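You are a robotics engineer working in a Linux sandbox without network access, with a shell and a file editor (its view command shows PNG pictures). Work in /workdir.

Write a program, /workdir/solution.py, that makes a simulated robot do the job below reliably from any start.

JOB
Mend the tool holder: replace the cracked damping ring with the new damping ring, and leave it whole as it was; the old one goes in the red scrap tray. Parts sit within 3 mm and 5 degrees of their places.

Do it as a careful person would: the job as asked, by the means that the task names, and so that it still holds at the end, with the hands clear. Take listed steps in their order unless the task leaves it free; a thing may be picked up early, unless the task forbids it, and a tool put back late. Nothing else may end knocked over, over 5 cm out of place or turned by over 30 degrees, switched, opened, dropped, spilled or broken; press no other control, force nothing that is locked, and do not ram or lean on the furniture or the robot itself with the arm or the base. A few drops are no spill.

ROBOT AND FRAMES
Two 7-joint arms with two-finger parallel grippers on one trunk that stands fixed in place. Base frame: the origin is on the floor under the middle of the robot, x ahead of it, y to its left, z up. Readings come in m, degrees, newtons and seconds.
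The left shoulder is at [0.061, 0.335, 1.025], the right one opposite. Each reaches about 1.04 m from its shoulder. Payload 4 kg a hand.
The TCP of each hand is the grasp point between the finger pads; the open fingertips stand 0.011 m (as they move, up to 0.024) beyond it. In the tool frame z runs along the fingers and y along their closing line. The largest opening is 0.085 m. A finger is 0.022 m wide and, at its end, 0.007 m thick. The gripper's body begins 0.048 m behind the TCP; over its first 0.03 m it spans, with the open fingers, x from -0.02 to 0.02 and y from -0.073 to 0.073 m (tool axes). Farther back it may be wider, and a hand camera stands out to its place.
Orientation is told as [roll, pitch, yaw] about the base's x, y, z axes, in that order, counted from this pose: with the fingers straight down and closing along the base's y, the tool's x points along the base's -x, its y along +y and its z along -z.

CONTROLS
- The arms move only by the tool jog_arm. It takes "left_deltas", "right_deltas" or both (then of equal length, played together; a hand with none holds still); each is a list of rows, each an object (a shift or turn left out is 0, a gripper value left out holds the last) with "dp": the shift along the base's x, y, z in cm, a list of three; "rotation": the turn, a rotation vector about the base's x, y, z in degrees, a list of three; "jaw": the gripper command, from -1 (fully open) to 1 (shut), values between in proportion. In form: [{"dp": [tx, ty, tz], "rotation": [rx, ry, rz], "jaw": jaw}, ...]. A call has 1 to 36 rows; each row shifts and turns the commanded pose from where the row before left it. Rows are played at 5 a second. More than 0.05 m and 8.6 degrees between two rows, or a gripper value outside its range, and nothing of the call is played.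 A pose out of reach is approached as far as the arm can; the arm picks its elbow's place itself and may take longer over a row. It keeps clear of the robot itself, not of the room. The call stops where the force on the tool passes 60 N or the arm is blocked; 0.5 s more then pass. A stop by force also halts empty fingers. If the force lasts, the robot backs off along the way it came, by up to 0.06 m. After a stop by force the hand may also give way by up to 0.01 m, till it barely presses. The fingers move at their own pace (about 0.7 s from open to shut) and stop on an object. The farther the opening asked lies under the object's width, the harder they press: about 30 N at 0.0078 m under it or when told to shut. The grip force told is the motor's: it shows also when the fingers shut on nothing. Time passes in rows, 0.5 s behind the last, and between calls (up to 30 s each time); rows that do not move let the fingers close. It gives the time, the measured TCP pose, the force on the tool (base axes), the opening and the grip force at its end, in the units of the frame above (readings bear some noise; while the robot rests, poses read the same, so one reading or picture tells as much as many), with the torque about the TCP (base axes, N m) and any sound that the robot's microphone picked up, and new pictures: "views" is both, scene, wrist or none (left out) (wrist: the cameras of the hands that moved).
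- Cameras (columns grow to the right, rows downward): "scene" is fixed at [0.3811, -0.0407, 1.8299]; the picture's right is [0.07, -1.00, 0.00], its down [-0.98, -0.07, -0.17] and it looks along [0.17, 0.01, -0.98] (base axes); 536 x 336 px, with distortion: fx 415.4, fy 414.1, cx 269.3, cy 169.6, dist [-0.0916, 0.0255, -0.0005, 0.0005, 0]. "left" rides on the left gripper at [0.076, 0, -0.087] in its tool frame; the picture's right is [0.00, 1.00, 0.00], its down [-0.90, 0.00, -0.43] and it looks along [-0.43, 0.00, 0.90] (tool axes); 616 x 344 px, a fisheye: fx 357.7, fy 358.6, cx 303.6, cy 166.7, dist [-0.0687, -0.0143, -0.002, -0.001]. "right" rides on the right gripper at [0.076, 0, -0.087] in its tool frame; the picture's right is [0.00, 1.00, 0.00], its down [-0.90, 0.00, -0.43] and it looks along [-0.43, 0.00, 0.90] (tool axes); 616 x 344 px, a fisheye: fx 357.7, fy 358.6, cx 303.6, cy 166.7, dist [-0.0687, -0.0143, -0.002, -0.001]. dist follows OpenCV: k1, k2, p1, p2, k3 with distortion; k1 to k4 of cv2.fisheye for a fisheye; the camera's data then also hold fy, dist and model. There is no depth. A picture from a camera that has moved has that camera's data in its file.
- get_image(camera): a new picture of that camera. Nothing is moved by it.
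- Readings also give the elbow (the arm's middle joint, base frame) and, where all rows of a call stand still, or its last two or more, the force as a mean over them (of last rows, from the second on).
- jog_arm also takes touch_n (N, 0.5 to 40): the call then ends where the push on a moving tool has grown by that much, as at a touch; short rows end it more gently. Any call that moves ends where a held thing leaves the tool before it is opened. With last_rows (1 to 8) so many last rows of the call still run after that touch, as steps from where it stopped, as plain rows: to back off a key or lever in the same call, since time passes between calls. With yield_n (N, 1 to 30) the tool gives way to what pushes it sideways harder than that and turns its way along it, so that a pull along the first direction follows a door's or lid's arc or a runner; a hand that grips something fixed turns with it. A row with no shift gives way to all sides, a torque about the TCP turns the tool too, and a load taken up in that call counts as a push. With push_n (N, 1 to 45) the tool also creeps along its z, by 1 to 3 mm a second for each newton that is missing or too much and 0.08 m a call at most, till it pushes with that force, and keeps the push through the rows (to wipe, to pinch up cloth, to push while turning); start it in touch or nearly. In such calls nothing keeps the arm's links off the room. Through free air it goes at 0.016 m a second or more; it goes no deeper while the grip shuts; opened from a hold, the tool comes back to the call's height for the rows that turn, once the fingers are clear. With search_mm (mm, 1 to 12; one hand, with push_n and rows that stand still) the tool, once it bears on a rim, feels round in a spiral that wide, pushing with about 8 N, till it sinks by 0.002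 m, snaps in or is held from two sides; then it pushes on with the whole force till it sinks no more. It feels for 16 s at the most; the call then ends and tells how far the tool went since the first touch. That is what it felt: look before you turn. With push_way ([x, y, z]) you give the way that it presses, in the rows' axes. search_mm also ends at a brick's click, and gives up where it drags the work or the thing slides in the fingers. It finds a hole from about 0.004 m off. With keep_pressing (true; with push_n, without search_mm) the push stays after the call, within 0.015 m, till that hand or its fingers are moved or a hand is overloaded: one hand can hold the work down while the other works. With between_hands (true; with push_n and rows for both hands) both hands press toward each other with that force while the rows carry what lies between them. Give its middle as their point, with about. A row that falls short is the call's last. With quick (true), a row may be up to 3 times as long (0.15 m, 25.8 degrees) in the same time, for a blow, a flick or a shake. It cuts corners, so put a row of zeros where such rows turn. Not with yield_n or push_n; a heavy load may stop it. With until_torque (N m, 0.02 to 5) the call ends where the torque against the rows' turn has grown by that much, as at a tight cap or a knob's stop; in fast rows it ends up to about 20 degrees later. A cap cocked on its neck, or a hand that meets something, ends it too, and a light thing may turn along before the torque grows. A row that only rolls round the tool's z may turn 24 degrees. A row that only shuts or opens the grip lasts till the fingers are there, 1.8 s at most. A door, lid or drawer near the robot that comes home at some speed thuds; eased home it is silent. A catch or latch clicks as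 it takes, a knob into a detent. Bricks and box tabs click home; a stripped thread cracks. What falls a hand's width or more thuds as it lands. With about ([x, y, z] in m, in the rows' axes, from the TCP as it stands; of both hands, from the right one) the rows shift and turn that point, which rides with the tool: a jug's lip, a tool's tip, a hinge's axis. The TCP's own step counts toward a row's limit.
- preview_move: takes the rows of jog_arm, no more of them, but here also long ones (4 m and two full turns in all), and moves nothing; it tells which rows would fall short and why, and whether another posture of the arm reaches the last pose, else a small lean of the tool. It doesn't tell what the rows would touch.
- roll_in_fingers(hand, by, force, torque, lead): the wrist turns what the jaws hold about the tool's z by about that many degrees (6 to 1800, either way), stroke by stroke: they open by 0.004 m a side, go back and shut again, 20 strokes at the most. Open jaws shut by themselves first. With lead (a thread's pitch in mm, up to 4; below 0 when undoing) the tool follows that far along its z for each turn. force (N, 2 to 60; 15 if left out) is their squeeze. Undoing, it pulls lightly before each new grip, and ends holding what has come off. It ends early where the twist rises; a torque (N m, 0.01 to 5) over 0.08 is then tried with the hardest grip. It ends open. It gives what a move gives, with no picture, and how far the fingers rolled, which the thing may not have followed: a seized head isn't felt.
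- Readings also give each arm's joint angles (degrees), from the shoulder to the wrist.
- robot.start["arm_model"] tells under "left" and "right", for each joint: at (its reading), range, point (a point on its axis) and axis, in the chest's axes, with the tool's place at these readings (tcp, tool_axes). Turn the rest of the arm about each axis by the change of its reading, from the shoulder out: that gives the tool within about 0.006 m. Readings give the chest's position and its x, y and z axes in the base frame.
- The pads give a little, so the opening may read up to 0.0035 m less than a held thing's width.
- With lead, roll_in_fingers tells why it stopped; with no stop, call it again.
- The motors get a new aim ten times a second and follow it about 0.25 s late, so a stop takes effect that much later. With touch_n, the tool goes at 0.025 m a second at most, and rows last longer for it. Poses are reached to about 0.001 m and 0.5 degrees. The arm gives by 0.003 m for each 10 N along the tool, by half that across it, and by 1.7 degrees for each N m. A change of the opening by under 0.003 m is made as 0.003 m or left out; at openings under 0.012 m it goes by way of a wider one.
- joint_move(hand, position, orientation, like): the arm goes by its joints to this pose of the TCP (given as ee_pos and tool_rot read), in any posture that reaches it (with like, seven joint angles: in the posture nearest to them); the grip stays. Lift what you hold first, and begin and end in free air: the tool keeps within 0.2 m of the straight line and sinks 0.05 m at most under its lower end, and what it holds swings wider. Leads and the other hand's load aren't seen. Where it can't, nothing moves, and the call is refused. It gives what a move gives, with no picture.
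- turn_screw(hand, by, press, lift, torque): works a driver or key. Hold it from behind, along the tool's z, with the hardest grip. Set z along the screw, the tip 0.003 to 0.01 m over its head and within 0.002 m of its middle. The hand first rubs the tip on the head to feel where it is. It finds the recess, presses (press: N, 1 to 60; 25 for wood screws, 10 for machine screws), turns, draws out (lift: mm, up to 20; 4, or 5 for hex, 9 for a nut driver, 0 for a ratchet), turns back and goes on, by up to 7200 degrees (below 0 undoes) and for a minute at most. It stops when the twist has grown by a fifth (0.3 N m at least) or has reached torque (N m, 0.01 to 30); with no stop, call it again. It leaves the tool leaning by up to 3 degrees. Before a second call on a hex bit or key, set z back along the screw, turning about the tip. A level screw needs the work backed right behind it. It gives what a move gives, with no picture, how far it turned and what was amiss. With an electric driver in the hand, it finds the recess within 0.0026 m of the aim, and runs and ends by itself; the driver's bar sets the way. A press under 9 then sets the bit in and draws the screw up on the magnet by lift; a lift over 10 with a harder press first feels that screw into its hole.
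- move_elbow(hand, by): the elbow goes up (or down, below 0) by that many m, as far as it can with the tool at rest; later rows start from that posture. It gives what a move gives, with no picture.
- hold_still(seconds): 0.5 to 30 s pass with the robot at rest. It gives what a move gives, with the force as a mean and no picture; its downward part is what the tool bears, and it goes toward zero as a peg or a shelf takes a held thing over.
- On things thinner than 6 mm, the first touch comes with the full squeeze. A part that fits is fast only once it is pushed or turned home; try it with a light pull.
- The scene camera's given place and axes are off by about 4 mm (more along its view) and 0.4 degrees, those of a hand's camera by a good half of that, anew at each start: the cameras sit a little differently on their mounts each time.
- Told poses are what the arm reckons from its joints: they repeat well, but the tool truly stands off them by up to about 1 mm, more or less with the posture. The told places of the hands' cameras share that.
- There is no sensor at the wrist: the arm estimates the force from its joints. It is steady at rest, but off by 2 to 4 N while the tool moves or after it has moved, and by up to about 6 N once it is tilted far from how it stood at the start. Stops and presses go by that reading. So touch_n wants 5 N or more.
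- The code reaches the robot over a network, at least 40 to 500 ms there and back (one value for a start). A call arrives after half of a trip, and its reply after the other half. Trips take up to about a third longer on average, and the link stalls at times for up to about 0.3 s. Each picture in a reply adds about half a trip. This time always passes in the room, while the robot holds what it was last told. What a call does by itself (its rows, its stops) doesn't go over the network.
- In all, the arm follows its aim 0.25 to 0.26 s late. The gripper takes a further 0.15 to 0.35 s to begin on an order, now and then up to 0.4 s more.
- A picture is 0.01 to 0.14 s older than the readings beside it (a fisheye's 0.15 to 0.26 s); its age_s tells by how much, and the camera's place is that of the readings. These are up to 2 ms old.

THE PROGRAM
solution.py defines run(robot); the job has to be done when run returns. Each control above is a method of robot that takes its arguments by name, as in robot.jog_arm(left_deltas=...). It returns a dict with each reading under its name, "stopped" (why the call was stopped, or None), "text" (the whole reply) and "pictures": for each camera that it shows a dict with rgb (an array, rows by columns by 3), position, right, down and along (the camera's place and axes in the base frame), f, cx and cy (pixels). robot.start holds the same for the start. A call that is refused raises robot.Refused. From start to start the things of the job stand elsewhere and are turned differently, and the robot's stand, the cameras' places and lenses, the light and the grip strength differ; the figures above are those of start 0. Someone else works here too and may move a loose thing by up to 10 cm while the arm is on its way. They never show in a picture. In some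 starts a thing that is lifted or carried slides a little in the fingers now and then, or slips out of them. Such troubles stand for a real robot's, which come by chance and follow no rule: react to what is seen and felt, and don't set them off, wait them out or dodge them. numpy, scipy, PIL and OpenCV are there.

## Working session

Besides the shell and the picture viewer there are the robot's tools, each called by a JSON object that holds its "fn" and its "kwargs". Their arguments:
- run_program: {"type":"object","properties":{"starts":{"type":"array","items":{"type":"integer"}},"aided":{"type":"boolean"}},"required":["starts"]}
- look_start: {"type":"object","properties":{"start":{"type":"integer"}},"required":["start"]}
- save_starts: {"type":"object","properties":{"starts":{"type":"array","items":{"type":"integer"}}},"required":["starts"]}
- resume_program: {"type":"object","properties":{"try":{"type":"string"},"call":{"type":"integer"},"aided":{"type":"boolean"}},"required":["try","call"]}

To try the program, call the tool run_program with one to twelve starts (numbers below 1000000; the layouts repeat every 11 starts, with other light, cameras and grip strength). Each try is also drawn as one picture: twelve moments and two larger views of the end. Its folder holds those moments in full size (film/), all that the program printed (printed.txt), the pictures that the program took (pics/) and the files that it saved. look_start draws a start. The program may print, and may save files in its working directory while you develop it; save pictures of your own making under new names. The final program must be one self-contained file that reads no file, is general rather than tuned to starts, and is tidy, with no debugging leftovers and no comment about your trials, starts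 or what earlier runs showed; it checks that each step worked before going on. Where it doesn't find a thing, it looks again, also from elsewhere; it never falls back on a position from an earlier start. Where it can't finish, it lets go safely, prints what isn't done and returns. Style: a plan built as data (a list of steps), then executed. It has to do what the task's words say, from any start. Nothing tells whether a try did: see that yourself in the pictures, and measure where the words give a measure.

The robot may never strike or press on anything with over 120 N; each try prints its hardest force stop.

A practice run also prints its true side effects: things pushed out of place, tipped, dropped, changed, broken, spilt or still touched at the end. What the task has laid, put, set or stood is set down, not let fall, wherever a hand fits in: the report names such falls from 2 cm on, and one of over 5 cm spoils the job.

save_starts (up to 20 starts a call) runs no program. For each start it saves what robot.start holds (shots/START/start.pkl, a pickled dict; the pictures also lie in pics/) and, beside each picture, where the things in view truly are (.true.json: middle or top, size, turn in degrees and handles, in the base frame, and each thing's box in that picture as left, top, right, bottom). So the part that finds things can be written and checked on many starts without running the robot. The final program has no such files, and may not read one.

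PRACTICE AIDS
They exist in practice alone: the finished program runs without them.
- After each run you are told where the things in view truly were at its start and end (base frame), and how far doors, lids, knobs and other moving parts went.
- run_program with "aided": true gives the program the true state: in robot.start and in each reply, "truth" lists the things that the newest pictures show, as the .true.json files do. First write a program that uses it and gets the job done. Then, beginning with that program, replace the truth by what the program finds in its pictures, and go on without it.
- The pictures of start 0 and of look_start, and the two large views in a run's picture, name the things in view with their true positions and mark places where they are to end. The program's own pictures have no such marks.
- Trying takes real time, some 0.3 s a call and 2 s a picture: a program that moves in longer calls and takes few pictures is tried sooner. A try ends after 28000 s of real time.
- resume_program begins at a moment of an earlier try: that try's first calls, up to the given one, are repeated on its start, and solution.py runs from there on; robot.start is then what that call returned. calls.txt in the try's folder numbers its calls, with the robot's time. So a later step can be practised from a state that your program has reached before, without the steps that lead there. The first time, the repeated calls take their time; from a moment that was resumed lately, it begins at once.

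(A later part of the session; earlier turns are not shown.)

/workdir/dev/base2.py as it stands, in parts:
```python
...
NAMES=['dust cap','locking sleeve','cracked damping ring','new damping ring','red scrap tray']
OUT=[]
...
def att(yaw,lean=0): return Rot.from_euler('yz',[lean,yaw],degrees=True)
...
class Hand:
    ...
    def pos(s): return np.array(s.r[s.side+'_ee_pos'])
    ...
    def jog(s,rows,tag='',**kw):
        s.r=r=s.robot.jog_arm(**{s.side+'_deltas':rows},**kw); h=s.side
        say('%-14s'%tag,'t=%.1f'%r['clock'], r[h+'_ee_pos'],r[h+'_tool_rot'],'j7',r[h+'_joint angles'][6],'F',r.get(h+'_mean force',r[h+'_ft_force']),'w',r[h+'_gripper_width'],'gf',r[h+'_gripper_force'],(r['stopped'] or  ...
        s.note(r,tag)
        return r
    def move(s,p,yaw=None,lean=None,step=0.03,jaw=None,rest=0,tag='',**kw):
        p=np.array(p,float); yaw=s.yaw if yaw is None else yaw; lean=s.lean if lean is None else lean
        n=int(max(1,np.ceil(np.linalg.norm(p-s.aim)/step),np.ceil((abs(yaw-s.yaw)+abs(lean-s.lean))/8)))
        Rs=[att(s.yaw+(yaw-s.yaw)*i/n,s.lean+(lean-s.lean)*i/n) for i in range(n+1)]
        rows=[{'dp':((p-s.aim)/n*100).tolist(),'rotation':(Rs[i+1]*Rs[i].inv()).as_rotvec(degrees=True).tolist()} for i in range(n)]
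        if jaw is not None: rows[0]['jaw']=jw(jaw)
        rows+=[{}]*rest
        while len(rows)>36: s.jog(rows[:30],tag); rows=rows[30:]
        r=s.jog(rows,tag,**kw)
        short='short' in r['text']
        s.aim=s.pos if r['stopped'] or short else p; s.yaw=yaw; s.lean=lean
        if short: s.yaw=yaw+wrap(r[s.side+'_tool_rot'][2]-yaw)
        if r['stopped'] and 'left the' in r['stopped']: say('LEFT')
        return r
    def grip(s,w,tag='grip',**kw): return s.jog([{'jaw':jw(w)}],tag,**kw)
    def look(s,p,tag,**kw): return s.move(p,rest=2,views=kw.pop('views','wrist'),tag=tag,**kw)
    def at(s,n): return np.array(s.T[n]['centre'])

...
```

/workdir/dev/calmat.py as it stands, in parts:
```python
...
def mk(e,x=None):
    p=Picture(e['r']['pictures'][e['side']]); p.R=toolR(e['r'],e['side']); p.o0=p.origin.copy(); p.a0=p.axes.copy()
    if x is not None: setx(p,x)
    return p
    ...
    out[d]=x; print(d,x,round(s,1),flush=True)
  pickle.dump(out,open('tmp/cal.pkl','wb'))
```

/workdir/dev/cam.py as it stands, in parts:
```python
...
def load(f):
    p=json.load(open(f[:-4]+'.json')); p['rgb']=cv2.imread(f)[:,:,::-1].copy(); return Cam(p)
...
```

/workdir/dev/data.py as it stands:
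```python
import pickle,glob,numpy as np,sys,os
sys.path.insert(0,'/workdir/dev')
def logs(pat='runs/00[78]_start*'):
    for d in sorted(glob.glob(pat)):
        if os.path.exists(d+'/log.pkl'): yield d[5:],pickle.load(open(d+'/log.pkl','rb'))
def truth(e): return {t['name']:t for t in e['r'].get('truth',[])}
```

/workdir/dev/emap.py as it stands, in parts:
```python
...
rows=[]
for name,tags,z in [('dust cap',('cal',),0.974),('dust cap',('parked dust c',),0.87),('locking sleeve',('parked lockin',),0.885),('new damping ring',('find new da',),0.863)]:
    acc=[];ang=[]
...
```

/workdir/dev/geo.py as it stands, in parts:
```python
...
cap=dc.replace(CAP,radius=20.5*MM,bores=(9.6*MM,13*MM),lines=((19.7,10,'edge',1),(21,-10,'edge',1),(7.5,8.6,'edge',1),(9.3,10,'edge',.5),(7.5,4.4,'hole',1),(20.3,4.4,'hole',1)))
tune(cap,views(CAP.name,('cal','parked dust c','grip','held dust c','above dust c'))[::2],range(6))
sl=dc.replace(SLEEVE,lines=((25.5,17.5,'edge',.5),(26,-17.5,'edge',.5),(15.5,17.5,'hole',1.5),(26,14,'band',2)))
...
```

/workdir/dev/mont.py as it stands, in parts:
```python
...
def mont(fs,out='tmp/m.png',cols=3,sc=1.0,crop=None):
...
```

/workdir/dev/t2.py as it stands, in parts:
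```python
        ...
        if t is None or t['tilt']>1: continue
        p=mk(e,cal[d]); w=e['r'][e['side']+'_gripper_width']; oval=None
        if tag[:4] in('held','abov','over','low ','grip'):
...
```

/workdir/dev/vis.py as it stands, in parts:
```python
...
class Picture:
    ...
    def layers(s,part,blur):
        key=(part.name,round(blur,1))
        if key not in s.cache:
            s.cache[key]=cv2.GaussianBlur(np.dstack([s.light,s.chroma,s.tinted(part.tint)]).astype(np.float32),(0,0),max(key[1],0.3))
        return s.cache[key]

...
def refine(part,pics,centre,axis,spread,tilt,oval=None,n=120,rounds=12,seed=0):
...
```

```bash
cd /workdir && python3 - <<'E'
s=open('dev/base2.py').read()
open('solution.py','w').write(s+'''
def run(robot):
    s=robot.start
    a=Hand(robot,'right'); a.yaw=s['right_tool_rot'][2]
    a.look(a.aim,'x')
    c=np.array([0.52,-0.01])
    n=min(NAMES[:4],key=lambda n:np.linalg.norm(a.at(n)-a.pos) if n in a.T else 9)
    half={'d':0.01,'l':0.0175,'n':0.0065}[n[0]]
    R=att(a.yaw)
    def go(p,**k):
        a.move(p,**k); a.aim=a.pos if np.linalg.norm(a.pos-p)>0.0012 else a.aim; a.move(p,rest=2,views='wrist')
    try:
      for dx,dy in [(2.5,0),(-3,0),(0,3),(3,-2),(-2,-2)]:
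        go([*c,0.978+half+0.018],step=0.005)
        rel=a.at(n)-a.pos
        if np.linalg.norm(rel)>0.035: print('lost'); return
        q=c-rel[:2]+R.apply([dx/1000,dy/1000,0])[:2]; off=-rel[2]
        go([*q,0.971+half+off],step=0.005)
        if n[0]=='d': a.grip(0)
        w0=a.width; e=a.at(n)[:2]-c
        r=a.move([*q,0.958+half+off],step=0.002,touch_n=6,views='wrist')
        print(n[:4],(dx,dy),'true off',np.round(R.inv().apply([*e,0])[:2]*1000),'w',w0,a.width,'bottom',round(a.pos[2]-off-half,4),a.T[n]['tilt'],(r['stopped'] or '')[32:55])
        if r['stopped']:
            r=a.jog([{}]*3,'search',push_n=8,search_mm=5,views='wrist'); a.aim=a.pos
            print('    ->',a.at(n),a.T[n]['tilt'],'rel',np.round((a.at(n)-a.pos)*1000),r['right_ft_force'],r.get('heard'),r['stopped'],[l[:200] for l in r['text'].split('\\n') if 'felt' in l or 'search' in l])
    finally: open('log.txt','w').write('\\n'.join(OUT))
''')
E
```

```text
(no output)
```

{"fn": "resume_program", "kwargs": {"try": "008_start12", "call": 81, "aided": true}}

```text
start 12: the program ran to its end; ended at 245 s after 36 calls; force stops 0; side effects: holder cap is still touched; picture: runs/017_start12/film.png
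truly, at the start (base frame, m): new damping ring middle [0.607, 0.001, 0.857], turned -71.0 degrees; locking sleeve middle [0.52, -0.01, 0.936], turned -90.0 degrees; dust cap middle [0.52, -0.01, 0.964], turned -90.0 degrees; cracked damping ring middle [0.52, -0.01, 0.912], turned -90.0 degrees; scrap tray top [0.46, 0.125, 0.854], turned -90.0 degrees; face gear middle [0.555, -0.26, 0.857], turned -90.0 degrees; red scrap tray middle [0.46, 0.125, 0.861], turned -90.0 degrees; scorched armature middle [0.47, -0.45, 0.871], turned -90.0 degrees; ball bearing started in its seat middle [0.675, -0.3, 0.872], slid to 0.0 (shut 0.0, open 0.006); motor end shield middle [0.675, -0.3, 0.86], turned -90.0 degrees; new armature middle [0.545, -0.45, 0.871], turned -90.0 degrees; grease brush middle [0.395, -0.47, 0.858], turned -90.0 degrees; press ram middle [0.84, -0.22, 1.042], slid to 0.0 (shut 0.0, open 0.032)
truly, at the end (base frame, m): new damping ring middle [0.52, -0.01, 0.912], turned -44.0 degrees; locking sleeve middle [0.52, -0.01, 0.936], turned -89.0 degrees; dust cap middle [0.52, -0.01, 0.964], turned -94.0 degrees; cracked damping ring middle [0.461, 0.125, 0.861], turned -89.0 degrees; scrap tray top [0.46, 0.125, 0.854], turned -90.0 degrees; red scrap tray middle [0.46, 0.125, 0.861], turned -90.0 degrees; face gear middle [0.555, -0.26, 0.857], turned -90.0 degrees; ball bearing started in its seat middle [0.675, -0.3, 0.872], slid to 0.0 (shut 0.0, open 0.006); motor end shield middle [0.675, -0.3, 0.86], turned -90.0 degrees; press ram middle [0.84, -0.22, 1.042], slid to 0.0 (shut 0.0, open 0.032)
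truly, parts that move: ball bearing started in its seat slides from 0 (shut) to 6 (open) mm: 0 at the start, 0 to 0 on the way, 0 at the end; press ram slides from 0 (shut) to 32 (open) mm: 0 at the start, 0 to 0 on the way, 0 at the end
dust (2.5, 0) true off [3. 0.] w 0.0417 0.0417 bottom 0.9675 0 he force on the tool ch
    -> [ 0.52  -0.01   0.965] 1 rel [  0.  -1. -16.] [0.0, -0.2, 1.9] None stopped in row 3 (right hand): it sank and bears again, or is held from two sides; the commanded pose is now the measured one []
dust (-3, 0) true off [-3. -0.] w 0.0417 0.0417 bottom 0.9679 0 he force on the tool ch
    -> [ 0.521 -0.01   0.966] 5 rel [  1.  -0. -16.] [0.1, 0.9, 1.7] None stopped in row 3 (right hand): it sank and bears again, or is held from two sides; the commanded pose is now the measured one []
dust (0, 3) true off [-1.  2.] w 0.0417 0.0417 bottom 0.969 5 he force on the tool ch
    -> [ 0.521 -0.01   0.966] 5 rel [  1.  -0. -16.] [-1.1, 0.9, 2.7] None stopped in row 3 (right hand): it sank and bears again, or is held from two sides; the commanded pose is now the measured one []
dust (3, -2) true off [ 3. -2.] w 0.0417 0.0417 bottom 0.9689 4 he force on the tool ch
    -> [ 0.52  -0.011  0.966] 2 rel [  1.  -1. -15.] [0.5, 1.2, 1.5] None stopped in row 3 (right hand): it sank and bears again, or is held from two sides; the commanded pose is now the measured one []
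dust (-2, -2) true off [-2. -2.] w 0.0417 0.0417 bottom 0.9684 1 he force on the tool ch
    -> [ 0.52  -0.01   0.964] 0 rel [  1.  -0. -15.] [0.9, 1.5, -0.1] snap stopped in row 3 (right hand): it sank and bears again, or is held from two sides; the commanded pose is now the measured one []
```

{"fn": "resume_program", "kwargs": {"try": "008_start12", "call": 57, "aided": true}}

```text
start 12: the program ran to its end; ended at 131 s after 8 calls; force stops 0; side effects: none; picture: runs/018_start12/film.png
truly, at the start (base frame, m): new damping ring middle [0.607, 0.001, 0.857], turned -71.0 degrees; locking sleeve middle [0.52, -0.01, 0.936], turned -90.0 degrees; dust cap middle [0.52, -0.01, 0.964], turned -90.0 degrees; cracked damping ring middle [0.52, -0.01, 0.912], turned -90.0 degrees; scrap tray top [0.46, 0.125, 0.854], turned -90.0 degrees; face gear middle [0.555, -0.26, 0.857], turned -90.0 degrees; red scrap tray middle [0.46, 0.125, 0.861], turned -90.0 degrees; scorched armature middle [0.47, -0.45, 0.871], turned -90.0 degrees; ball bearing started in its seat middle [0.675, -0.3, 0.872], slid to 0.0 (shut 0.0, open 0.006); motor end shield middle [0.675, -0.3, 0.86], turned -90.0 degrees; new armature middle [0.545, -0.45, 0.871], turned -90.0 degrees; grease brush middle [0.395, -0.47, 0.858], turned -90.0 degrees; press ram middle [0.84, -0.22, 1.042], slid to 0.0 (shut 0.0, open 0.032)
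truly, at the end (base frame, m): new damping ring middle [0.52, -0.011, 0.954], turned -42.0 degrees; locking sleeve middle [0.421, -0.021, 0.868], turned 31.0 degrees; dust cap middle [0.53, -0.111, 0.86], turned -90.0 degrees; cracked damping ring middle [0.461, 0.125, 0.861], turned -89.0 degrees; scrap tray top [0.46, 0.125, 0.854], turned -90.0 degrees; red scrap tray middle [0.46, 0.125, 0.861], turned -90.0 degrees; face gear middle [0.555, -0.26, 0.857], turned -90.0 degrees; ball bearing started in its seat middle [0.675, -0.3, 0.872], slid to 0.0 (shut 0.0, open 0.006); motor end shield middle [0.675, -0.3, 0.86], turned -90.0 degrees; press ram middle [0.84, -0.22, 1.042], slid to 0.0 (shut 0.0, open 0.032)
truly, parts that move: ball bearing started in its seat slides from 0 (shut) to 6 (open) mm: 0 at the start, 0 to 0 on the way, 0 at the end; press ram slides from 0 (shut) to 32 (open) mm: 0 at the start, 0 to 0 on the way, 0 at the end
new  (2.5, 0) true off [3. 0.] w 0.0428 0.0473 bottom 0.9572 2 
lost
```

```bash
cd /workdir && cat > dev/t3.py <<'E'
import sys; sys.path.insert(0,'dev')
from calmat import *; import dataclasses as dc
np.set_printoptions(precision=1,suppress=True,linewidth=200)
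cal=pickle.load(open('tmp/cal.pkl','rb'))
def views(name,tags,held):
    V=[]
    for d,L in logs():
        if d not in cal or d in('007_start5','007_start9'): continue
        for e in L:
            t=truth(e).get(name)
            if t and e['tag'] in tags and t['tilt']==0 and (not held or np.linalg.norm(np.array(t['centre'])-e['r'][e['side']+'_ee_pos'])<0.022): V.append([mk(e,cal[d]),np.array(t['centre'],float),e['r'][e['side']+'_gripper_width']])
    return V
def ev(part,V,ov=None,lab=''):
    E=[]
    for p,c0,w in V:
        o=None if ov is None else p.R@np.diag([1+ov[0]*(1-w/.048),1-ov[1]*(1-w/.048),1])@p.R.T
        c,a,s=refine(part,[p],c0,UP,1.5*MM,2,o,n=60,rounds=10); E.append(np.r_[p.R.T@(c-c0)*1000,np.degrees(p.R.T@a)[:2],s*10])
    E=np.array(E); print(lab,len(E),np.median(E,0),E.std(0),flush=True)
def ring(ro,ri,h): return dc.replace(NEW,half=h*MM,lines=((ro,h,'edge',1),(ro,-h,'edge',1),(ri,h,'edge',1),(ri,-h,'edge',1),(20,h,'face',1),(20,-h,'face',1),(24,0,'face',1)))
if sys.argv[1]=='a':
    V=views(NEW.name,('find new da',),False)
    for g in [(23.9,15.1,6.5),(23.9,15.1,6),(23.7,15.3,6),(23.7,15.1,5.6),(24,15.4,6)]: ev(ring(*g),V,None,g)
    V=views(NEW.name,('held new da','above new da'),True); print(np.round([v[2] for v in V],4)*1000)
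    for ov in [(0,1),(0.3,1),(0,1.15),(0.2,1.15),(0,.85)]: ev(ring(23.8,15.2,6),V[::2],ov,ov)
else:
    V=views(CAP.name,('held dust c','above dust c','low dust c'),True)[::2]
    for ub in (14,14.7,15.4):
      for top in (19.6,19.9):
        L=list(CAP.lines); L[4]=(ub,-10,'edge',1); L[0]=(top,10,'edge',1.5); ev(dc.replace(CAP,lines=tuple(L)),V,None,(ub,top))
E
python3 dev/t3.py a > tmp/a.txt & python3 dev/t3.py b > tmp/b.txt; wait; cat tmp/a.txt tmp/b.txt
python3 - <<'E'
import pickle,numpy as np
for s in range(11):
    st=pickle.load(open(f'/workdir/shots/{s}/start.pkl','rb')); print(s,st['pictures']['scene']['position'],st['left_ee_pos'],st['right_ee_pos'])
E
```

```text
(23.9, 15.1, 6.5) 16 [-0.1  0.   1.1  1.7 -0.1 45. ] [2.6 3.4 1.3 2.2 2.4 6.7]
(23.9, 15.1, 6) 16 [ 0.  -0.   0.2  1.2  0.1 45.2] [2.6 3.4 1.7 2.6 1.4 7. ]
(23.7, 15.3, 6) 16 [ 0.4 -0.1 -0.2  1.1  0.  44.2] [2.8 3.6 1.2 0.6 0.7 4.1]
(23.7, 15.1, 5.6) 16 [ 0.7 -0.1 -1.4  1.   0.3 44.4] [2.7 3.7 1.5 1.2 1.1 4.8]
(24, 15.4, 6) 16 [-0.2  0.1  0.6  1.   0.2 44.9] [2.6 3.6 1.2 1.  1.4 4.6]
[44.1 44.9 44.5 43.5 43.2 43.2 43.2 42.8 42.8 42.8 42.8 43.2 39.9 39.9]
(0, 1) 7 [ 0.1 -0.1 -0.5  1.4 -0.6 41. ] [0.8 0.7 0.8 0.4 0.6 0.9]
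(0.3, 1) 7 [-1.  -0.1  0.5  0.2 -0.7 39.5] [0.8 0.7 0.7 0.5 0.5 0.7]
(0, 1.15) 7 [ 0.8 -0.1 -1.5  0.7 -0.5 40.2] [0.9 0.7 1.1 0.4 0.6 0.6]
(0.2, 1.15) 7 [ 0.3 -0.1 -0.9  0.  -0.7 39.3] [0.7 0.7 1.  0.6 0.5 0.8]
(0, 0.85) 7 [-0.8 -0.1  0.5  1.9 -0.6 41.4] [0.8 0.7 0.7 0.4 0.6 1.1]
(14, 19.6) 22 [-0.6 -0.1  0.8  0.5  0.1 17.6] [1.  0.8 1.1 1.  1.2 2.9]
(14, 19.9) 22 [-0.9 -0.1  1.5  0.2 -0.5 16.4] [0.9 0.9 0.8 0.8 1.1 2.7]
(14.7, 19.6) 22 [-0.5 -0.1  0.8 -0.2  0.  17. ] [0.9 0.8 1.  1.1 1.4 2.9]
(14.7, 19.9) 22 [-0.7 -0.1  1.3 -0.6 -0.5 16.4] [0.9 0.8 0.8 0.9 1.4 2.8]
(15.4, 19.6) 22 [-0.3 -0.1  0.7 -1.2  0.3 15.9] [0.8 0.8 0.9 1.3 1.3 2.7]
(15.4, 19.9) 22 [-0.6 -0.1  1.4 -1.3 -0.2 15.8] [0.8 0.9 0.7 1.1 1.3 2.7]
0 [ 0.3811 -0.0407  1.8299] [0.4439, 0.1193, 1.1291] [0.3382, -0.1646, 1.2162]
1 [0.4535 0.1782 1.797 ] [0.3966, 0.2327, 1.1293] [0.3445, -0.1502, 1.1646]
2 [ 0.6132 -0.3614  1.7696] [0.3711, -0.0622, 1.1622] [0.3796, -0.4991, 1.1687]
3 [0.4529 0.1816 1.788 ] [0.4084, 0.3588, 1.1291] [0.3705, -0.0634, 1.1291]
4 [ 0.5785 -0.2669  1.7331] [0.439, 0.1358, 1.129] [0.3405, -0.1595, 1.1799]
5 [ 0.6393 -0.1673  1.7778] [0.4505, 0.0955, 1.1285] [0.3861, -0.2504, 1.129]
6 [0.5277 0.0814 1.7939] [0.3977, 0.2304, 1.1692] [0.3708, -0.0644, 1.1493]
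7 [0.695  0.0355 1.7768] [0.3086, 0.2149, 1.219] [0.4358, -0.1464, 1.1293]
8 [ 0.6492 -0.2373  1.785 ] [0.3728, -0.0498, 1.1972] [0.3521, -0.414, 1.1882]
9 [0.6478 0.0608 1.7746] [0.4298, 0.3327, 1.1505] [0.445, -0.1152, 1.1287]
10 [0.6238 0.2422 1.7421] [0.3338, 0.173, 1.2149] [0.3643, -0.0928, 1.2169]
```

```bash
cd /workdir && cat > dev/main.py <<'E'
"""Mend the tool holder: swap its cracked damping ring for the new one.

Cap and sleeve come off and are parked on the mat, the cracked ring goes into the
scrap tray, then new ring, sleeve and cap go back on and the cap is pressed home.
Every part is looked for before it is taken and again after it is let go, so one
that has been moved or has slipped is found and taken anew.
"""
from collections import namedtuple
from itertools import product

import cv2
import numpy as np
from scipy.spatial.transform import Rotation

MM = 0.001
UP = np.array([0.0, 0.0, 1.0])

# ---------------------------------------------------------------- the things

# A part is a tube. `bores` are its inner radii at top and bottom, `seat` is the height
# of its middle over the bench when fitted, `depth` how far the TCP stays above that
# middle in a grasp and `grip` the opening asked. `lines` are the circles that show on
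# it: (radius in mm, height over the middle in mm, kind, weight).
Part = namedtuple("Part", "name radius half bores seat depth grip tint lines")
Pose = namedtuple("Pose", "centre axis")
Patch = namedtuple("Patch", "centre sides angle area")
Reach = namedtuple("Reach", "point yaw lean")

# Tints: (hue in degrees, least and greatest strength) of the log colour ratios.
ORANGE, BROWN, RED, GREEN = (52, 0.45, 3.0), (31, 0.15, 0.6), (13, 0.6, 3.0), (160, 0.16, 1.0)

RING_LINES = ((23.9, 6, "edge", 1), (23.9, -6, "edge", 1), (15.2, 6, "edge", 1), (15.2, -6, "edge", 1),
              (20, 6, "face", 1), (20, -6, "face", 1), (24, 0, "face", 1))
CAP_LINES = ((19.6, 10, "edge", 1.5), (20.9, -10, "edge", 1), (7.6, 8.6, "edge", 1), (7.5, 4.4, "hole", 1),
             (14.3, -10, "edge", 1), (14, 10, "face", 1), (17.5, -10, "face", 1))
SLEEVE_LINES = ((25.8, 17.5, "edge", 0.7), (25.8, -17.5, "edge", 0.7), (15.3, 17.5, "hole", 1.5),
                (15.3, -17.5, "hole", 1.5), (25.8, 14, "band", 1.5), (21, 17.5, "face", 1), (21, -17.5, "face", 1))

CAP = Part("dust cap", 0.021, 0.010, (0.008, 0.0143), 0.114, 0.016, 0.037, None, CAP_LINES)
SLEEVE = Part("locking sleeve", 0.026, 0.0175, (0.0155, 0.0155), 0.0855, 0.0175, 0.044, None, SLEEVE_LINES)
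OLD_RING = Part("cracked ring", 0.024, 0.0065, (0.0155, 0.0155), 0.0615, 0.013, 0.0, BROWN, RING_LINES)
NEW_RING = Part("new ring", 0.024, 0.0065, (0.0155, 0.0155), 0.0615, 0.0165, 0.042, ORANGE, RING_LINES)

NOSE = 0.118                                       # the spindle's top, over the bench
HOLDER = ((0.060, 0.012), (0.037, 0.022), (0.028, 0.055), (0.015, NOSE))   # (radius, height)
PLATE_SIDE = 0.09
TRAY_SIDES, TRAY_RIM, TRAY_FLOOR = np.array([0.11, 0.13]), 0.022, 0.004

PLAN = [
    ("find the holder and the tray", "survey"),
    ("measure the spindle", "measure_spindle"),
    ("take off the dust cap", "park", CAP),
    ("take off the locking sleeve", "park", SLEEVE),
    ("put the cracked ring in the scrap tray", "scrap", OLD_RING),
    ("fit the new ring", "fit", NEW_RING),
    ("fit the locking sleeve", "fit", SLEEVE),
    ("fit the dust cap", "fit", CAP),
    ("press the dust cap home", "press_home", CAP),
    ("see that the cracked ring is still in the tray", "scrap", OLD_RING),
]

TRIES = 10
FINGER_TIP = 0.0235     # beyond the TCP, with the fingers partly shut
WRIST = 0.3095          # behind the TCP
ARM_SPAN = (0.28, 0.725)
CELL = 0.0025
GRID = np.stack(np.meshgrid(np.arange(0.0, 1.2, CELL), np.arange(-1.0, 1.0, CELL), indexing="ij"), -1)


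class Mishap(Exception):
    """A move went wrong; looking again and retrying may mend it."""


class Unfinished(Exception):
    """A step can't be done."""


# ---------------------------------------------------------------- geometry

def unit(v):
    return v / np.maximum(np.linalg.norm(v, axis=-1, keepdims=True), 1e-9)


def wrap(degrees):
    return (degrees + 180) % 360 - 180


def bearing(v):
    return np.degrees(np.arctan2(v[1], v[0]))


def tilt(axis):
    return np.degrees(np.arccos(np.clip(axis[2], -1, 1)))


def apart(a, b):
    """Distance between two points, seen from above."""
    return np.linalg.norm(np.asarray(a)[..., :2] - np.asarray(b)[..., :2], axis=-1)


def tool_axes(yaw, lean, roll=0.0):
    """The tool's x, y, z as columns. A positive lean lifts the hand's camera."""
    return Rotation.from_euler("xyz", [roll, lean, yaw], degrees=True).as_matrix() * [-1, 1, -1]


def stand_height(part, axis):
    """How high a part's middle is over what it rests on."""
    return part.half * abs(axis[2]) + part.radius * np.hypot(axis[0], axis[1])


def cell(points):
    index = np.round((np.asarray(points)[..., :2] - GRID[0, 0]) / CELL).astype(int)
    return tuple(np.moveaxis(np.clip(index, 0, np.array(GRID.shape[:2]) - 1), -1, 0))


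def disc(radius):
    return cv2.getStructuringElement(cv2.MORPH_ELLIPSE, (2 * round(radius / CELL) + 1,) * 2)


def beyond_rim(patch, points):
    """How far points lie outside a tray's rim; below 0 inside it."""
    cos, sin = np.cos(patch.angle), np.sin(patch.angle)
    local = (np.asarray(points)[..., :2] - patch.centre) @ np.array([[cos, -sin], [sin, cos]])
    return np.max(abs(local) - TRAY_SIDES / 2, axis=-1)


def hand_points(opening):
    """Points that fill the gripper and its camera, in the tool frame."""
    pad = opening / 2 / MM
    boxes = [((-11, 11), (pad, pad + 8), (-10, 21), 6), ((-13, 13), (pad, pad + 24), (-45, -12), 12),
             ((-22, 22), (0, 75), (-78, -46), 15), ((-52, 52), (0, 52), (-320, -82), 26),
             ((45, 92), (0, 16), (-104, -71), 12)]
    points = np.vstack([list(product(*(np.linspace(a, b, int(np.ceil((b - a) / step)) + 1) for a, b in sides)))
                        for *sides, step in boxes])
    return np.vstack([points, points * [1, -1, 1]]) * MM


# ---------------------------------------------------------------- seeing

def sample(image, pixels):
    return cv2.remap(image, pixels[..., 0], pixels[..., 1], cv2.INTER_LINEAR, borderMode=cv2.BORDER_REPLICATE)


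class Picture:
    """A camera picture as brightness and colour relative to the greys in it."""

    def __init__(self, shot, shift=0.0):
        self.eye = np.array(shot["position"], float) + shift
        u, _, v = np.linalg.svd(np.array([shot["right"], shot["down"], shot["along"]], float))
        self.axes = u @ v
        self.focal, self.middle = np.array([shot["f"], shot["fy"]]), np.array([shot["cx"], shot["cy"]])
        self.dist, self.fisheye = shot["dist"], shot["model"] == "fisheye"
        logs = np.log(cv2.GaussianBlur(shot["rgb"].astype(np.float32), (0, 0), 0.6) + 12)
        colourful = np.ptp(logs, axis=2)
        logs -= np.median(logs[colourful <= max(0.3, np.percentile(colourful, 5))], axis=0)
        self.layers = np.dstack([logs.mean(2), logs[..., 0] - logs[..., 1], logs[..., 1] - logs[..., 2]])
        self.cache = {}

    def project(self, points):
        x, y, z = np.moveaxis(((points - self.eye) @ self.axes.T).astype(np.float32), -1, 0)
        if self.fisheye:
            r = np.hypot(x, y) + 1e-9
            angle = np.arctan2(r, z)
            gain = angle * np.polyval([*self.dist[::-1], 1], np.minimum(angle * angle, 1.5)) / r
            x, y = x * gain, y * gain
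        else:
            k1, k2, p1, p2, k3 = self.dist
            x, y = x / z, y / z
            r2 = x * x + y * y
            gain = np.polyval([k3, k2, k1, 1], r2)
            x, y = x * gain + 2 * p1 * x * y + p2 * (r2 + 2 * x * x), y * gain + p1 * (r2 + 2 * y * y) + 2 * p2 * x * y
        return (np.stack([x, y], -1) * self.focal + self.middle).astype(np.float32)

    def shows(self, pixels):
        return np.all((pixels > 2) & (pixels < np.array(self.layers.shape[1::-1]) - 3), axis=-1)

    def tinted(self, tint):
        """From 0 to 1, how well each pixel has that tint (None is grey)."""
        colour = cv2.GaussianBlur(self.layers[..., 1:], (0, 0), 0.8)
        strength = np.linalg.norm(colour, axis=2) + 1e-6
        if tint is None:
            return np.clip((0.22 - strength) / 0.1, 0, 1)
        hue, least, most = tint
        off = abs(wrap(np.degrees(np.arctan2(colour[..., 1], colour[..., 0])) - hue))
        return np.clip((16 - off) / 7, 0, 1) * np.clip(3 * np.minimum(strength / least, most / strength) - 2, 0, 1)

    def blurred(self, tint, sigma):
        """Brightness, two colour ratios and the tint, blurred."""
        key = (tint, max(round(sigma, 1), 0.3))
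        if key not in self.cache:
            self.cache[key] = cv2.GaussianBlur(np.dstack([self.layers, self.tinted(tint)]), (0, 0), key[1])
        return self.cache[key]

    def flat(self, image, height, outside=0.0):
        """An image of this camera laid onto GRID at that height."""
        pixels = self.project(np.dstack([GRID, np.full(GRID.shape[:2], height)]))
        flat = sample(image, pixels)
        flat[~self.shows(pixels)] = outside
        return flat

    def patches(self, tint, height, bridge=2 * MM):
        return find_patches(self.flat(self.tinted(tint), height) > 0.5, bridge)


def find_patches(mask, bridge):
    """The rectangles round a GRID mask's blobs, short side first, the largest blob first."""
    mask = cv2.morphologyEx(mask.astype(np.uint8), cv2.MORPH_OPEN, np.ones((2, 2), np.uint8), anchor=(0, 0))
    mask = cv2.morphologyEx(mask, cv2.MORPH_CLOSE, disc(bridge))
    patches = []
    for contour in cv2.findContours(mask, cv2.RETR_EXTERNAL, cv2.CHAIN_APPROX_SIMPLE)[0]:
        points = GRID[contour[:, 0, 1], contour[:, 0, 0]].astype(np.float32)
        centre, sides, angle = cv2.minAreaRect(points)
        angle += 90 * (sides[0] > sides[1])
        patches.append(Patch(np.array(centre), np.sort(sides), np.radians(angle), cv2.contourArea(cv2.convexHull(points))))
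    return sorted(patches, key=lambda patch: -patch.area)


def outline(part, eye, centres, axes, count):
    """For many poses at once, yields each line's kind, points, the way across it and the visible length per point."""
    high = np.sum((eye - centres) * axes, 1, keepdims=True)
    out = eye - centres - high * axes
    far = np.linalg.norm(out, axis=1, keepdims=True) + 1e-9
    towards = out / far
    aside = np.cross(axes, towards)
    angles = (np.arange(count) + 0.5) * 2 * np.pi / count
    cos, sin = np.cos(angles), np.sin(angles)
    radial = cos[:, None] * towards[:, None] + sin[:, None] * aside[:, None]
    tangent = cos[:, None] * aside[:, None] - sin[:, None] * towards[:, None]
    face, bore, face_shows = np.sign(high) * part.half, np.where(high > 0, *part.bores), abs(high) > part.half
    for radius, height, kind, weight in part.lines:
        radius, height = radius * MM, height * MM
        points = centres[:, None] + height * axes[:, None] + radius * radial
        if radius > part.radius - 2 * MM:
            seen = far * cos > radius
        else:
            k = (face - height) / (high - height + 1e-12)
            seen = face_shows & (np.hypot(radius * cos * (1 - k) + k * far, radius * sin * (1 - k)) < bore)
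        seen |= face_shows & (abs(height - face) < 2 * MM)
        across = np.cross(tangent, unit(eye - points)) * np.sign(high - height)[..., None]
        yield kind, points, across, seen * (weight * 2 * np.pi * radius / count)
    graze, steps = np.minimum(part.radius / far, 1), count // 8
    heights = ((np.arange(steps) + 0.5) * 2 / steps - 1) * part.half
    for side in (-1, 1):
        normal = graze * towards + side * np.sqrt(1 - graze ** 2) * aside
        points = (centres + part.radius * normal)[:, None] + heights[:, None] * axes[:, None]
        shortening = np.linalg.norm(np.cross(axes[:, None], unit(eye - points)), axis=2, keepdims=True)
        yield "edge", points, normal[:, None] * shortening, (far > part.radius) * np.full(steps, 2 * part.half / steps)


class Matcher:
    """Finds the pose in which a part's lines lie best on a picture."""

    CHANCE = {"edge": 0.6, "hole": 0.8, "band": 0.5}

    def __init__(self, part, picture, nose=None, squash=None):
        self.part, self.picture, self.nose, self.squash = part, picture, nose, squash

    def behind_spindle(self, points):
        ray, offset = self.picture.eye - points, points - self.nose
        nearest = -np.sum(offset[..., :2] * ray[..., :2], -1) / (np.sum(ray[..., :2] ** 2, -1) + 1e-12)
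        along = np.clip(np.minimum(nearest, -offset[..., 2] / ray[..., 2]), 0, 1)
        return (offset[..., 2] < 0) & (apart(points + along[..., None] * ray, self.nose) < 0.0135)

    def scores(self, centres, axes, scale):
        """The evidence for each pose, from contrasts over about `scale` metres."""
        part, picture = self.part, self.picture
        pixel = np.linalg.norm(centres.mean(0) - picture.eye) / picture.focal[0]
        count, scale = (24 if scale > 1.5 * MM else 64), max(scale, 0.9 * pixel)
        image = picture.blurred(part.tint, 0.6 * scale / pixel)
        total = np.zeros(len(centres))
        for kind, points, across, length in outline(part, picture.eye, centres, axes, count):
            if not length.any():
                continue
            if self.squash is not None:
                points = centres[:, None] + (points - centres[:, None]) @ self.squash
            size, pixels = np.linalg.norm(across, axis=2), picture.project(points)
            length = length * size * picture.shows(pixels)
            if self.nose is not None:
                length = length * ~self.behind_spindle(points)
            if kind == "face":
                tinted = sample(image, pixels)[..., 3]
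                total += np.sum(length * (2 * tinted - 1 if part.tint else tinted - 1), 1)
                continue
            width = scale + MM * (kind == "band")
            step = picture.project(points + across * (width / (size[..., None] + 1e-9))) - pixels
            outer, inner = sample(image, pixels + step), sample(image, pixels - step)
            if kind == "edge":
                contrast = np.linalg.norm((outer - inner)[..., :4 if part.tint else 3], axis=2)
            elif kind == "hole":
                contrast = (outer - inner)[..., 0]
            else:
                contrast = (sample(image, pixels) - np.maximum(outer, inner))[..., 0]
            total += np.sum(length * (np.log1p(np.maximum(contrast, 0) / 0.1) - self.CHANCE[kind]), 1)
        return total / (2 * np.pi * part.radius)

    def refine(self, pose, spread, sway, rounds=13):
        """Score and best pose within about `spread` metres (x, y, z) and `sway` degrees of a guess."""
        random = np.random.default_rng(0)
        first = unit(np.cross(pose.axis, [0.3, 0.7, 0.1]))
        sways = np.radians(sway) * np.array([first, np.cross(pose.axis, first)])
        mean, cover = np.zeros(5), np.eye(5)
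        for turn in range(rounds):
            steps = random.multivariate_normal(mean, cover, 120 if turn else 500)
            scale = max(0.4 * MM, min(2 * MM, 0.6 * np.max(spread)) * 0.75 ** turn)
            scores = self.scores(pose.centre + steps[:, :3] * spread, unit(pose.axis + steps[:, 3:] @ sways), scale)
            best = steps[np.argsort(-scores)[:20]] - mean
            mean, cover = mean + best.mean(0), 0.25 * cover + 0.75 * best.T @ best / len(best)
        pose = Pose(pose.centre + mean[:3] * spread, unit(pose.axis + mean[3:] @ sways))
        return self.scores(pose.centre[None], pose.axis[None], 0.4 * MM)[0], pose

    def search(self, centres, axes, keep=5):
        """Score and best pose, refined from the most promising of many guesses."""
        shown = self.picture.shows(self.picture.project(centres))
        centres, axes = centres[shown], axes[shown]
        if not len(centres):
            return -np.inf, None
        scores = np.concatenate([self.scores(centres[i:i + 4000], axes[i:i + 4000], 2.5 * MM)
                                 for i in range(0, len(centres), 4000)])
        found = []
        for _ in range(keep):
            best = np.argmax(scores)
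            found.append(self.refine(Pose(centres[best], axes[best]), 3.5 * MM, 9))
            scores[(np.linalg.norm(centres - centres[best], axis=1) < 0.012) & (axes @ axes[best] > 0.85)] = -np.inf
        return max(found, key=lambda match: match[0])


# ---------------------------------------------------------------- moving

class Hand:
    """One arm. Its poses are a TCP point, a yaw and a lean about the level closing line."""

    def __init__(self, robot, side):
        self.robot, self.side, self.reply = robot, side, robot.start
        self.sign = 1 if side == "left" else -1
        self.shoulder = np.array([0.061, 0.335 * self.sign, 1.025])
        self.camera_error = np.zeros(3)

    def reading(self, name):
        return self.reply[f"{self.side}_{name}"]

    @property
    def point(self):
        return np.array(self.reading("ee_pos"))

    @property
    def yaw(self):
        return self.reading("tool_rot")[2]

    @property
    def axes(self):
        return tool_axes(*self.reading("tool_rot")[::-1])

    @property
    def grips_something(self):
        return self.reading("gripper_force") > 0.5 and self.reading("gripper_width") > 0.012

    def easy_yaw(self, point):
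        """The yaw that leaves the last joint in the middle of its range."""
        return bearing(np.asarray(point) - self.shoulder) + 180

    def unwound(self, point, yaw):
        return self.easy_yaw(point) + wrap(yaw - self.easy_yaw(point))

    def play(self, rows, **options):
        """Plays rows and tells why they were stopped, or ''."""
        for first in range(0, len(rows), 36):
            self.reply = self.robot.jog_arm(**{f"{self.side}_deltas": rows[first:first + 36]}, **options)
            if "out of reach" in self.reply["text"]:
                raise Mishap("a pose is out of reach")
            if self.reply["stopped"]:
                return self.reply["stopped"]
        return ""

    def rows_to(self, goal, pace):
        roll, lean, yaw = self.reading("tool_rot")
        begin = np.array([roll, lean, self.unwound(self.point, yaw)])
        end = np.array([0, goal.lean, self.unwound(goal.point, goal.yaw)])
        shift = goal.point - self.point
        count = int(np.ceil(max(np.linalg.norm(shift) / pace, np.sum(abs(end - begin)) / 8, 1)))
        turns = Rotation.from_euler("xyz", np.linspace(begin, end, count + 1), degrees=True)
        return [{"dp": (100 * shift / count).tolist(), "rotation": turn.tolist()}
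                for turn in (turns[1:] * turns[:-1].inv()).as_rotvec(degrees=True)]

    def move(self, goal, pace=0.03):
        """Goes to a pose through free air, and corrects what it misses by."""
        for _ in range(3):
            stop = self.play(self.rows_to(goal, pace) + [{}])
            if stop or np.linalg.norm(self.point - goal.point) < 0.7 * MM:
                return stop
        return ""

    def move_vertically(self, height, pace, **options):
        count = int(np.ceil(abs(height - self.point[2]) / pace)) or 1
        return self.play([{"dp": [0, 0, 100 * (height - self.point[2]) / count]}] * count, **options)

    def set_opening(self, opening):
        self.play([{"jaw": float(np.clip(1 - 2 * opening / 0.085, -1, 1))}])

    def push_down(self, force, **options):
        return self.play([{}] * 10, push_n=force, **options)

    def look(self):
        self.play([{}] * 2, views="wrist")
        return Picture(self.reply["pictures"][self.side], self.axes @ self.camera_error)

    def reaches(self, goal):
        wrist = goal.point - WRIST * tool_axes(goal.yaw, goal.lean)[:, 2]
        return (ARM_SPAN[0] < np.linalg.norm(wrist - self.shoulder) < ARM_SPAN[1]
                and abs(wrap(goal.yaw - self.easy_yaw(goal.point))) <= 136)

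    def stand_aside(self, x=0.30, y=0.55):
        """Goes up beside the work, elbow up and last joint in the middle of its range."""
        point = [x, y * self.sign, 1.22]
        yaw = self.easy_yaw(point)
        posture = [-self.sign * wrap(yaw - 180), 20, 0, 75, 0, 85, 0]
        try:
            self.reply = self.robot.joint_move(hand=self.side, position=point, like=posture,
                                               orientation=[0, 0, float(wrap(yaw))])
        except self.robot.Refused:
            self.move(Reach(np.array(point), yaw, 0))


# ---------------------------------------------------------------- the job

class Job:
    SURE = {CAP: 1.0, SLEEVE: 0.8, OLD_RING: 1.5, NEW_RING: 1.5}    # least score of a true match

    def __init__(self, robot):
        self.robot = robot
        self.hands = [Hand(robot, side) for side in ("left", "right")]
        self.hand = self.hands[0]
        self.bench = self.spindle = self.tray = self.clutter = self.first_scene = None
        self.work_yaw = self.pressed_height = None
        self.poses = {}         # where each part was last seen
        self.held = None        # the part in the fingers
        self.in_hand = None     # its pose in the tool frame
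        self.failed = []        # grasps that came to nothing

    # -- what lies where

    def on_spindle(self, height):
        return np.array([*self.spindle, self.bench + height])

    def threaded(self, pose):
        return apart(pose.centre, self.spindle) < 0.02 and pose.centre[2] > self.bench + 0.05

    def seated(self, part, pose):
        return (apart(pose.centre, self.spindle) < 2.5 * MM and tilt(pose.axis) < 6
                and pose.centre[2] < self.bench + part.seat + (4 if part is CAP else 2) * MM)

    def floor(self, points):
        return self.bench + TRAY_FLOOR * (beyond_rim(self.tray, points) < 0)

    def heights(self, without):
        """How high things stand on each cell of GRID."""
        rim = beyond_rim(self.tray, GRID)
        heights = np.where(rim < 0, np.where(rim > -4 * MM, TRAY_RIM, TRAY_FLOOR), 0.04 * self.clutter)
        columns = [(self.spindle, radius, top) for radius, top in HOLDER]
        for part, pose in self.poses.items():
            if part is not without:
                radius = part.radius + part.half * np.hypot(*pose.axis[:2]) / 2
                columns.append((pose.centre, radius, pose.centre[2] + stand_height(part, pose.axis) - self.bench))
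        for centre, radius, top in columns:
            heights = np.maximum(heights, top * (apart(GRID, centre) < radius))
        return (heights + self.bench).astype(np.float32)

    def scene(self):
        return Picture(self.robot.get_image(camera="scene")["pictures"]["scene"])

    def overviews(self):
        yield self.scene()
        yield self.scene()
        for hand, y in product(self.hands, (0.4, 0.2, 0.0)):
            hand.stand_aside(0.45, y)
            yield hand.look()
            hand.stand_aside()

    def read_bench(self, picture):
        """Finds tray and holder in an overview; the tray's apparent size gives the bench's height."""
        guess = picture.eye[2] - (0.4 if picture.fisheye else 0.9)
        for patch in picture.patches(RED, guess):
            size = np.sqrt(patch.area / TRAY_SIDES.prod())
            if not (0.7 < size < 1.4 and np.allclose(patch.sides / size, TRAY_SIDES, rtol=0.1)):
                continue
            self.bench = picture.eye[2] - (picture.eye[2] - guess) / size - TRAY_RIM / 2
            plates = [plate for plate in picture.patches(GREEN, self.bench + 0.008, bridge=0.02)
                      if np.allclose(plate.sides, PLATE_SIDE, rtol=0.2)]
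            if plates and self.note_tray(picture):
                self.spindle = min(plates, key=lambda plate: apart(plate.centre, self.tray.centre)).centre
                return True
        return False

    def note_tray(self, picture):
        for patch in picture.patches(RED, self.bench + 0.8 * TRAY_RIM):
            if np.allclose(patch.sides, TRAY_SIDES, atol=0.012):
                self.tray = patch
                return True
        return False

    def note_new_ring(self, picture):
        """Keeps track of the new ring while it lies on the bench."""
        rings = [patch for patch in picture.patches(ORANGE, self.bench + 2 * NEW_RING.half)
                 if patch.sides[0] > 0.035 and patch.sides[1] < 0.062]
        if rings:
            centre = min(rings, key=lambda ring: apart(ring.centre, self.spindle)).centre
            self.poses[NEW_RING] = Pose(np.array([*centre, self.bench + NEW_RING.half]), UP)

    def map_clutter(self, picture):
        """Marks all that isn't bare mat, but for holder, tray and new ring."""
        flat = picture.flat(picture.blurred(None, 1.3), self.bench, outside=9.0)
        distance = apart(GRID, self.spindle)
        around = (distance > 0.07) & (distance < 0.15)
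        mat = (abs(flat[..., 0] - np.median(flat[around, 0])) < 0.4) & (np.linalg.norm(flat[..., 1:3], axis=2) < 0.25)
        mat |= (distance < 0.08) | (beyond_rim(self.tray, GRID) < 0.02)
        lean = (self.on_spindle(0) - picture.eye)[:2] / (picture.eye[2] - self.bench - NOSE)
        for height in np.linspace(0, NOSE, 5):
            mat |= apart(GRID, self.spindle + height * lean) < 0.04
        if NEW_RING in self.poses:
            mat |= apart(GRID, self.poses[NEW_RING].centre) < 0.042
        mat = cv2.morphologyEx(mat.astype(np.uint8), cv2.MORPH_CLOSE, disc(2 * MM))
        labels = cv2.connectedComponents(mat, connectivity=4)[1]
        self.clutter = labels != labels[cell(self.spindle)]

    def guesses(self, part, around, reach, lying):
        """Poses to search: on the spindle, and on the bench either upright or lying any way."""
        tilts = [(0, 1)] + [(25, 6), (90, 12 if part.tint is None else 6)] * lying
        tilts += [(155, 6), (180, 1)] * (lying and part.tint is None)
        axes = [Rotation.from_euler("yz", [angle, (180 if count == 6 and angle == 90 else 360) * i / count], degrees=True).apply(UP)
                for angle, count in tilts for i in range(count)]
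        steps = np.arange(-reach, reach, 4 * MM)
        spots = np.array(list(product(steps, steps))) + around[:2]
        spots = spots[(apart(spots, around) < reach) & (apart(spots, self.spindle) > 0.04)]
        hung = np.array([self.on_spindle(height) for height in np.arange(part.seat, NOSE + 0.025, 3 * MM)])
        centres = [np.vstack([np.c_[spots, self.floor(spots) + stand_height(part, axis)], hung]) for axis in axes]
        return np.vstack(centres), np.repeat(axes, len(centres[0]), axis=0)

    def tidy(self, matcher, pose):
        """Sharpens a match by what the part must be resting on."""
        part = matcher.part
        if part.tint and pose.axis[2] < 0:
            pose = Pose(pose.centre, -pose.axis)
        if self.threaded(pose):
            if apart(pose.centre, self.spindle) < 5 * MM and (tilt(pose.axis) < 5 or pose.centre[2] < self.bench + 0.092):
                return matcher.refine(Pose(np.array([*self.spindle, pose.centre[2]]), UP), UP * 3 * MM, 0)[1]
            return pose
        rest = self.floor(pose.centre) + part.half
        if abs(pose.axis[2]) > np.cos(np.radians(7)) and pose.centre[2] < rest + 6 * MM:
            level = Pose(np.array([*pose.centre[:2], rest]), UP * np.sign(pose.axis[2]))
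            return matcher.refine(level, (1 - UP) * 2.5 * MM, 0)[1]
        return pose

    def recognise(self, part, picture, around=None):
        """A part's pose in a picture: where it was last seen, else round a point; or None."""
        matcher = Matcher(part, picture, self.on_spindle(NOSE))
        score, pose = matcher.refine(self.poses[part], 3 * MM, 3) if part in self.poses else (-np.inf, None)
        if around is not None and score < 1.3 * self.SURE[part]:
            score, pose = max((score, pose), matcher.search(*self.guesses(part, around, 0.11, True)),
                              key=lambda match: match[0])
        return self.tidy(matcher, pose) if score > self.SURE[part] else None

    def changes(self, part):
        """Where the bench differs from its first picture, the likeliest place for that part first."""
        self.withdraw()
        self.hand.stand_aside()
        before, now = (picture.flat(picture.blurred(None, 1.2)[..., :3], self.bench + 0.01)
                       for picture in (self.first_scene, self.scene()))
        others = [pose.centre for other, pose in self.poses.items() if other is not part] + [self.spindle]
        spots = [patch.centre for patch in find_patches(np.linalg.norm(now - before, axis=2) > 0.2, 8 * MM)
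                 if 0.012 < patch.sides[1] < 0.12 and apart(patch.centre, self.spindle) < 0.55
                 and min(apart(patch.centre, other) for other in others) > 0.025]
        last = self.poses[part].centre if part in self.poses else self.spindle
        return sorted(spots, key=lambda spot: apart(spot, last))[:5]

    def places_to_look(self, part):
        """Yields (point, yaw of the hand): its last place, changes on the bench, all round the holder."""
        if part in self.poses:
            yield self.poses[part].centre, self.work_yaw
        for spot in self.changes(part):
            yield spot, bearing(self.spindle - spot)
        for twist in (0, 120, -120):
            yield self.spindle, self.work_yaw + twist
        yield self.tray.centre, self.work_yaw
        for angle in np.arange(6) * np.pi / 3:
            yield self.spindle + 0.16 * np.array([np.cos(angle), np.sin(angle)]), self.work_yaw

    def locate(self, part):
        for point, yaw in self.places_to_look(part):
            try:
                picture = self.view(point, yaw)
            except Mishap:
                continue
            pose = self.recognise(part, picture, point)
            if pose:
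                self.poses[part] = pose
                return pose
        raise Unfinished(f"the {part.name} is nowhere to be seen")

    def locate_tray(self):
        """Looks at the tray from in front of it, where nothing in the hand hides it."""
        for twist in (0, 60, -60):
            yaw = self.work_yaw + twist
            if self.note_tray(self.view(self.tray.centre - 0.035 * tool_axes(yaw, 0)[:2, 0], yaw)):
                return
        self.withdraw()
        self.move_safely(Reach(self.on_spindle(0.2) + [-0.2, 0.3 * self.hand.sign, 0], self.work_yaw, 0))
        if not self.note_tray(self.scene()):
            raise Mishap("the tray is out of sight")

    # -- ways and grasps

    def clear_height(self):
        """The TCP's height at which fingers and load pass over the holder."""
        below = FINGER_TIP
        if self.held:
            centre, axis = (self.hand.axes @ vector for vector in self.in_hand)
            below = max(below, stand_height(self.held, axis) - centre[2])
        return self.bench + NOSE + 0.01 + below

    def choose(self, options, opening, without=None):
        """Of (cost, Reach) pairs, the cheapest that the arm reaches and that keeps clear of other things."""
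        heights, points = self.heights(without), hand_points(opening)
        near, wide = cv2.dilate(heights, disc(2 * MM)), cv2.dilate(heights, disc(12 * MM))
        lowest, best = np.inf, None
        for cost, goal in sorted(options, key=lambda option: option[0]):
            above = goal._replace(point=np.array([*goal.point[:2], max(goal.point[2], self.clear_height())]))
            if cost >= lowest or not (self.hand.reaches(goal) and self.hand.reaches(above)):
                continue
            cloud = goal.point + points @ tool_axes(goal.yaw, goal.lean).T
            hits, grazes = (np.sum(cloud[:, 2] < tops[cell(cloud)]) for tops in (near, wide))
            cost += 150 * np.sqrt(hits) + 15 * np.sqrt(grazes)
            cost += sum(120 for other in self.failed if apart(other.point, goal.point) < 0.015
                        and abs(wrap(other.yaw - goal.yaw)) < 25 and abs(other.lean - goal.lean) < 12)
            if cost < lowest:
                lowest, best = cost, goal
        if best is None:
            raise Mishap("no pose is within reach")
        return best

    def check_stop(self, stop):
        """Raises if a move was stopped for anything but the load sliding in the fingers."""
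        if self.held and (stop or not self.hand.grips_something):
            self.hand.play([{}] * 4)
            if not self.hand.grips_something:
                part, self.held = self.held, None
                fell = self.hand.point + self.hand.axes @ self.in_hand.centre
                self.poses[part] = Pose(np.array([*fell[:2], self.floor(fell) + part.half]), UP)
                raise Mishap(f"the {part.name} slipped out")
        if stop and "left the tool" not in stop:
            raise Mishap("the hand met something")

    def move_safely(self, goal, pace=0.03):
        for _ in range(4):
            stop = self.hand.move(goal, pace)
            self.check_stop(stop)
            if not stop:
                return

    def rise(self, height=None, pace=0.015):
        for _ in range(4):
            goal = self.clear_height() if height is None else height
            if self.hand.point[2] < goal - 2 * MM:
                self.check_stop(self.hand.move_vertically(goal, pace))

    def travel(self, goal):
        """Goes up, across and down to a pose."""
        self.rise()
        height = max(self.clear_height(), goal.point[2])
        self.move_safely(goal._replace(point=np.array([*goal.point[:2], height])))
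        if goal.point[2] < height:
            self.move_safely(goal, 0.02)

    def withdraw(self):
        """Goes up and a little toward the shoulder."""
        self.rise()
        point = self.hand.point + 0.08 * unit((self.hand.shoulder - self.hand.point) * (1 - UP))
        point[2] = max(point[2], self.bench + 0.22)
        self.move_safely(self.choose([(lean, Reach(point, self.hand.easy_yaw(point), lean)) for lean in range(0, 61, 10)], 0.085))

    def view(self, point, yaw, height=None):
        """A picture from straight above a point."""
        self.rise()
        if not self.held and self.hand.reading("gripper_width") < 0.06:
            self.hand.set_opening(0.075)
        point = np.array([*point[:2], height or self.clear_height()])
        self.travel(self.choose([(abs(turn) + 3 * lean, Reach(point, yaw + turn, lean))
                                 for turn, lean in product(range(-180, 180, 15), range(0, 51, 10))], 0.075))
        return self.hand.look()

    def grasp(self, part, pose, yaw, lean, flat_lean):
        """The Reach that takes a part; `flat_lean` is the hand's lean while the part lies flat on the mat."""
        axes = tool_axes(yaw, lean)
        if abs(lean) < 5 and tilt(pose.axis) < 8:
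            point = pose.centre + part.depth * UP
        else:
            point = pose.centre - axes @ [5 * MM * np.clip(flat_lean / 25, -1, 1), 0, 0.016]
        lowest = self.floor(pose.centre) + 0.5 * MM - 0.0225 * axes[2, 2] + 0.011 * abs(axes[2, 0])
        return Reach(np.array([*point[:2], max(point[2], lowest)]), yaw, lean)

    def choose_grasp(self, part, pose, opening):
        """Yaw, lean and flat lean of a grasp from which the part can be stood up, or else be laid on its side."""
        if self.threaded(pose) and tilt(pose.axis) < 8:
            return self.work_yaw, 0, 0
        yaws = [self.work_yaw + turn for turn in range(-180, 180, 15)]
        yaws += [bearing(pose.axis), bearing(pose.axis) + 180]
        options, grasps = [], {}
        for yaw, lean in product(yaws, range(-50, 51, 5)):
            forward, sideways, _ = tool_axes(yaw, 0).T @ pose.axis * [-1, 1, 1]
            tipped = np.degrees(np.arctan2(forward, pose.axis[2]))
            if abs(sideways) > 0.45:
                continue
            if abs(tipped) > 125:
                flat_lean, next_lean = lean, wrap(lean - tipped + 90 * np.sign(lean or 1))
            else:
                flat_lean = next_lean = lean - tipped
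            if part is OLD_RING and abs(tipped) < 30:
                next_lean = 0
            goal = self.grasp(part, pose, yaw, lean, flat_lean)
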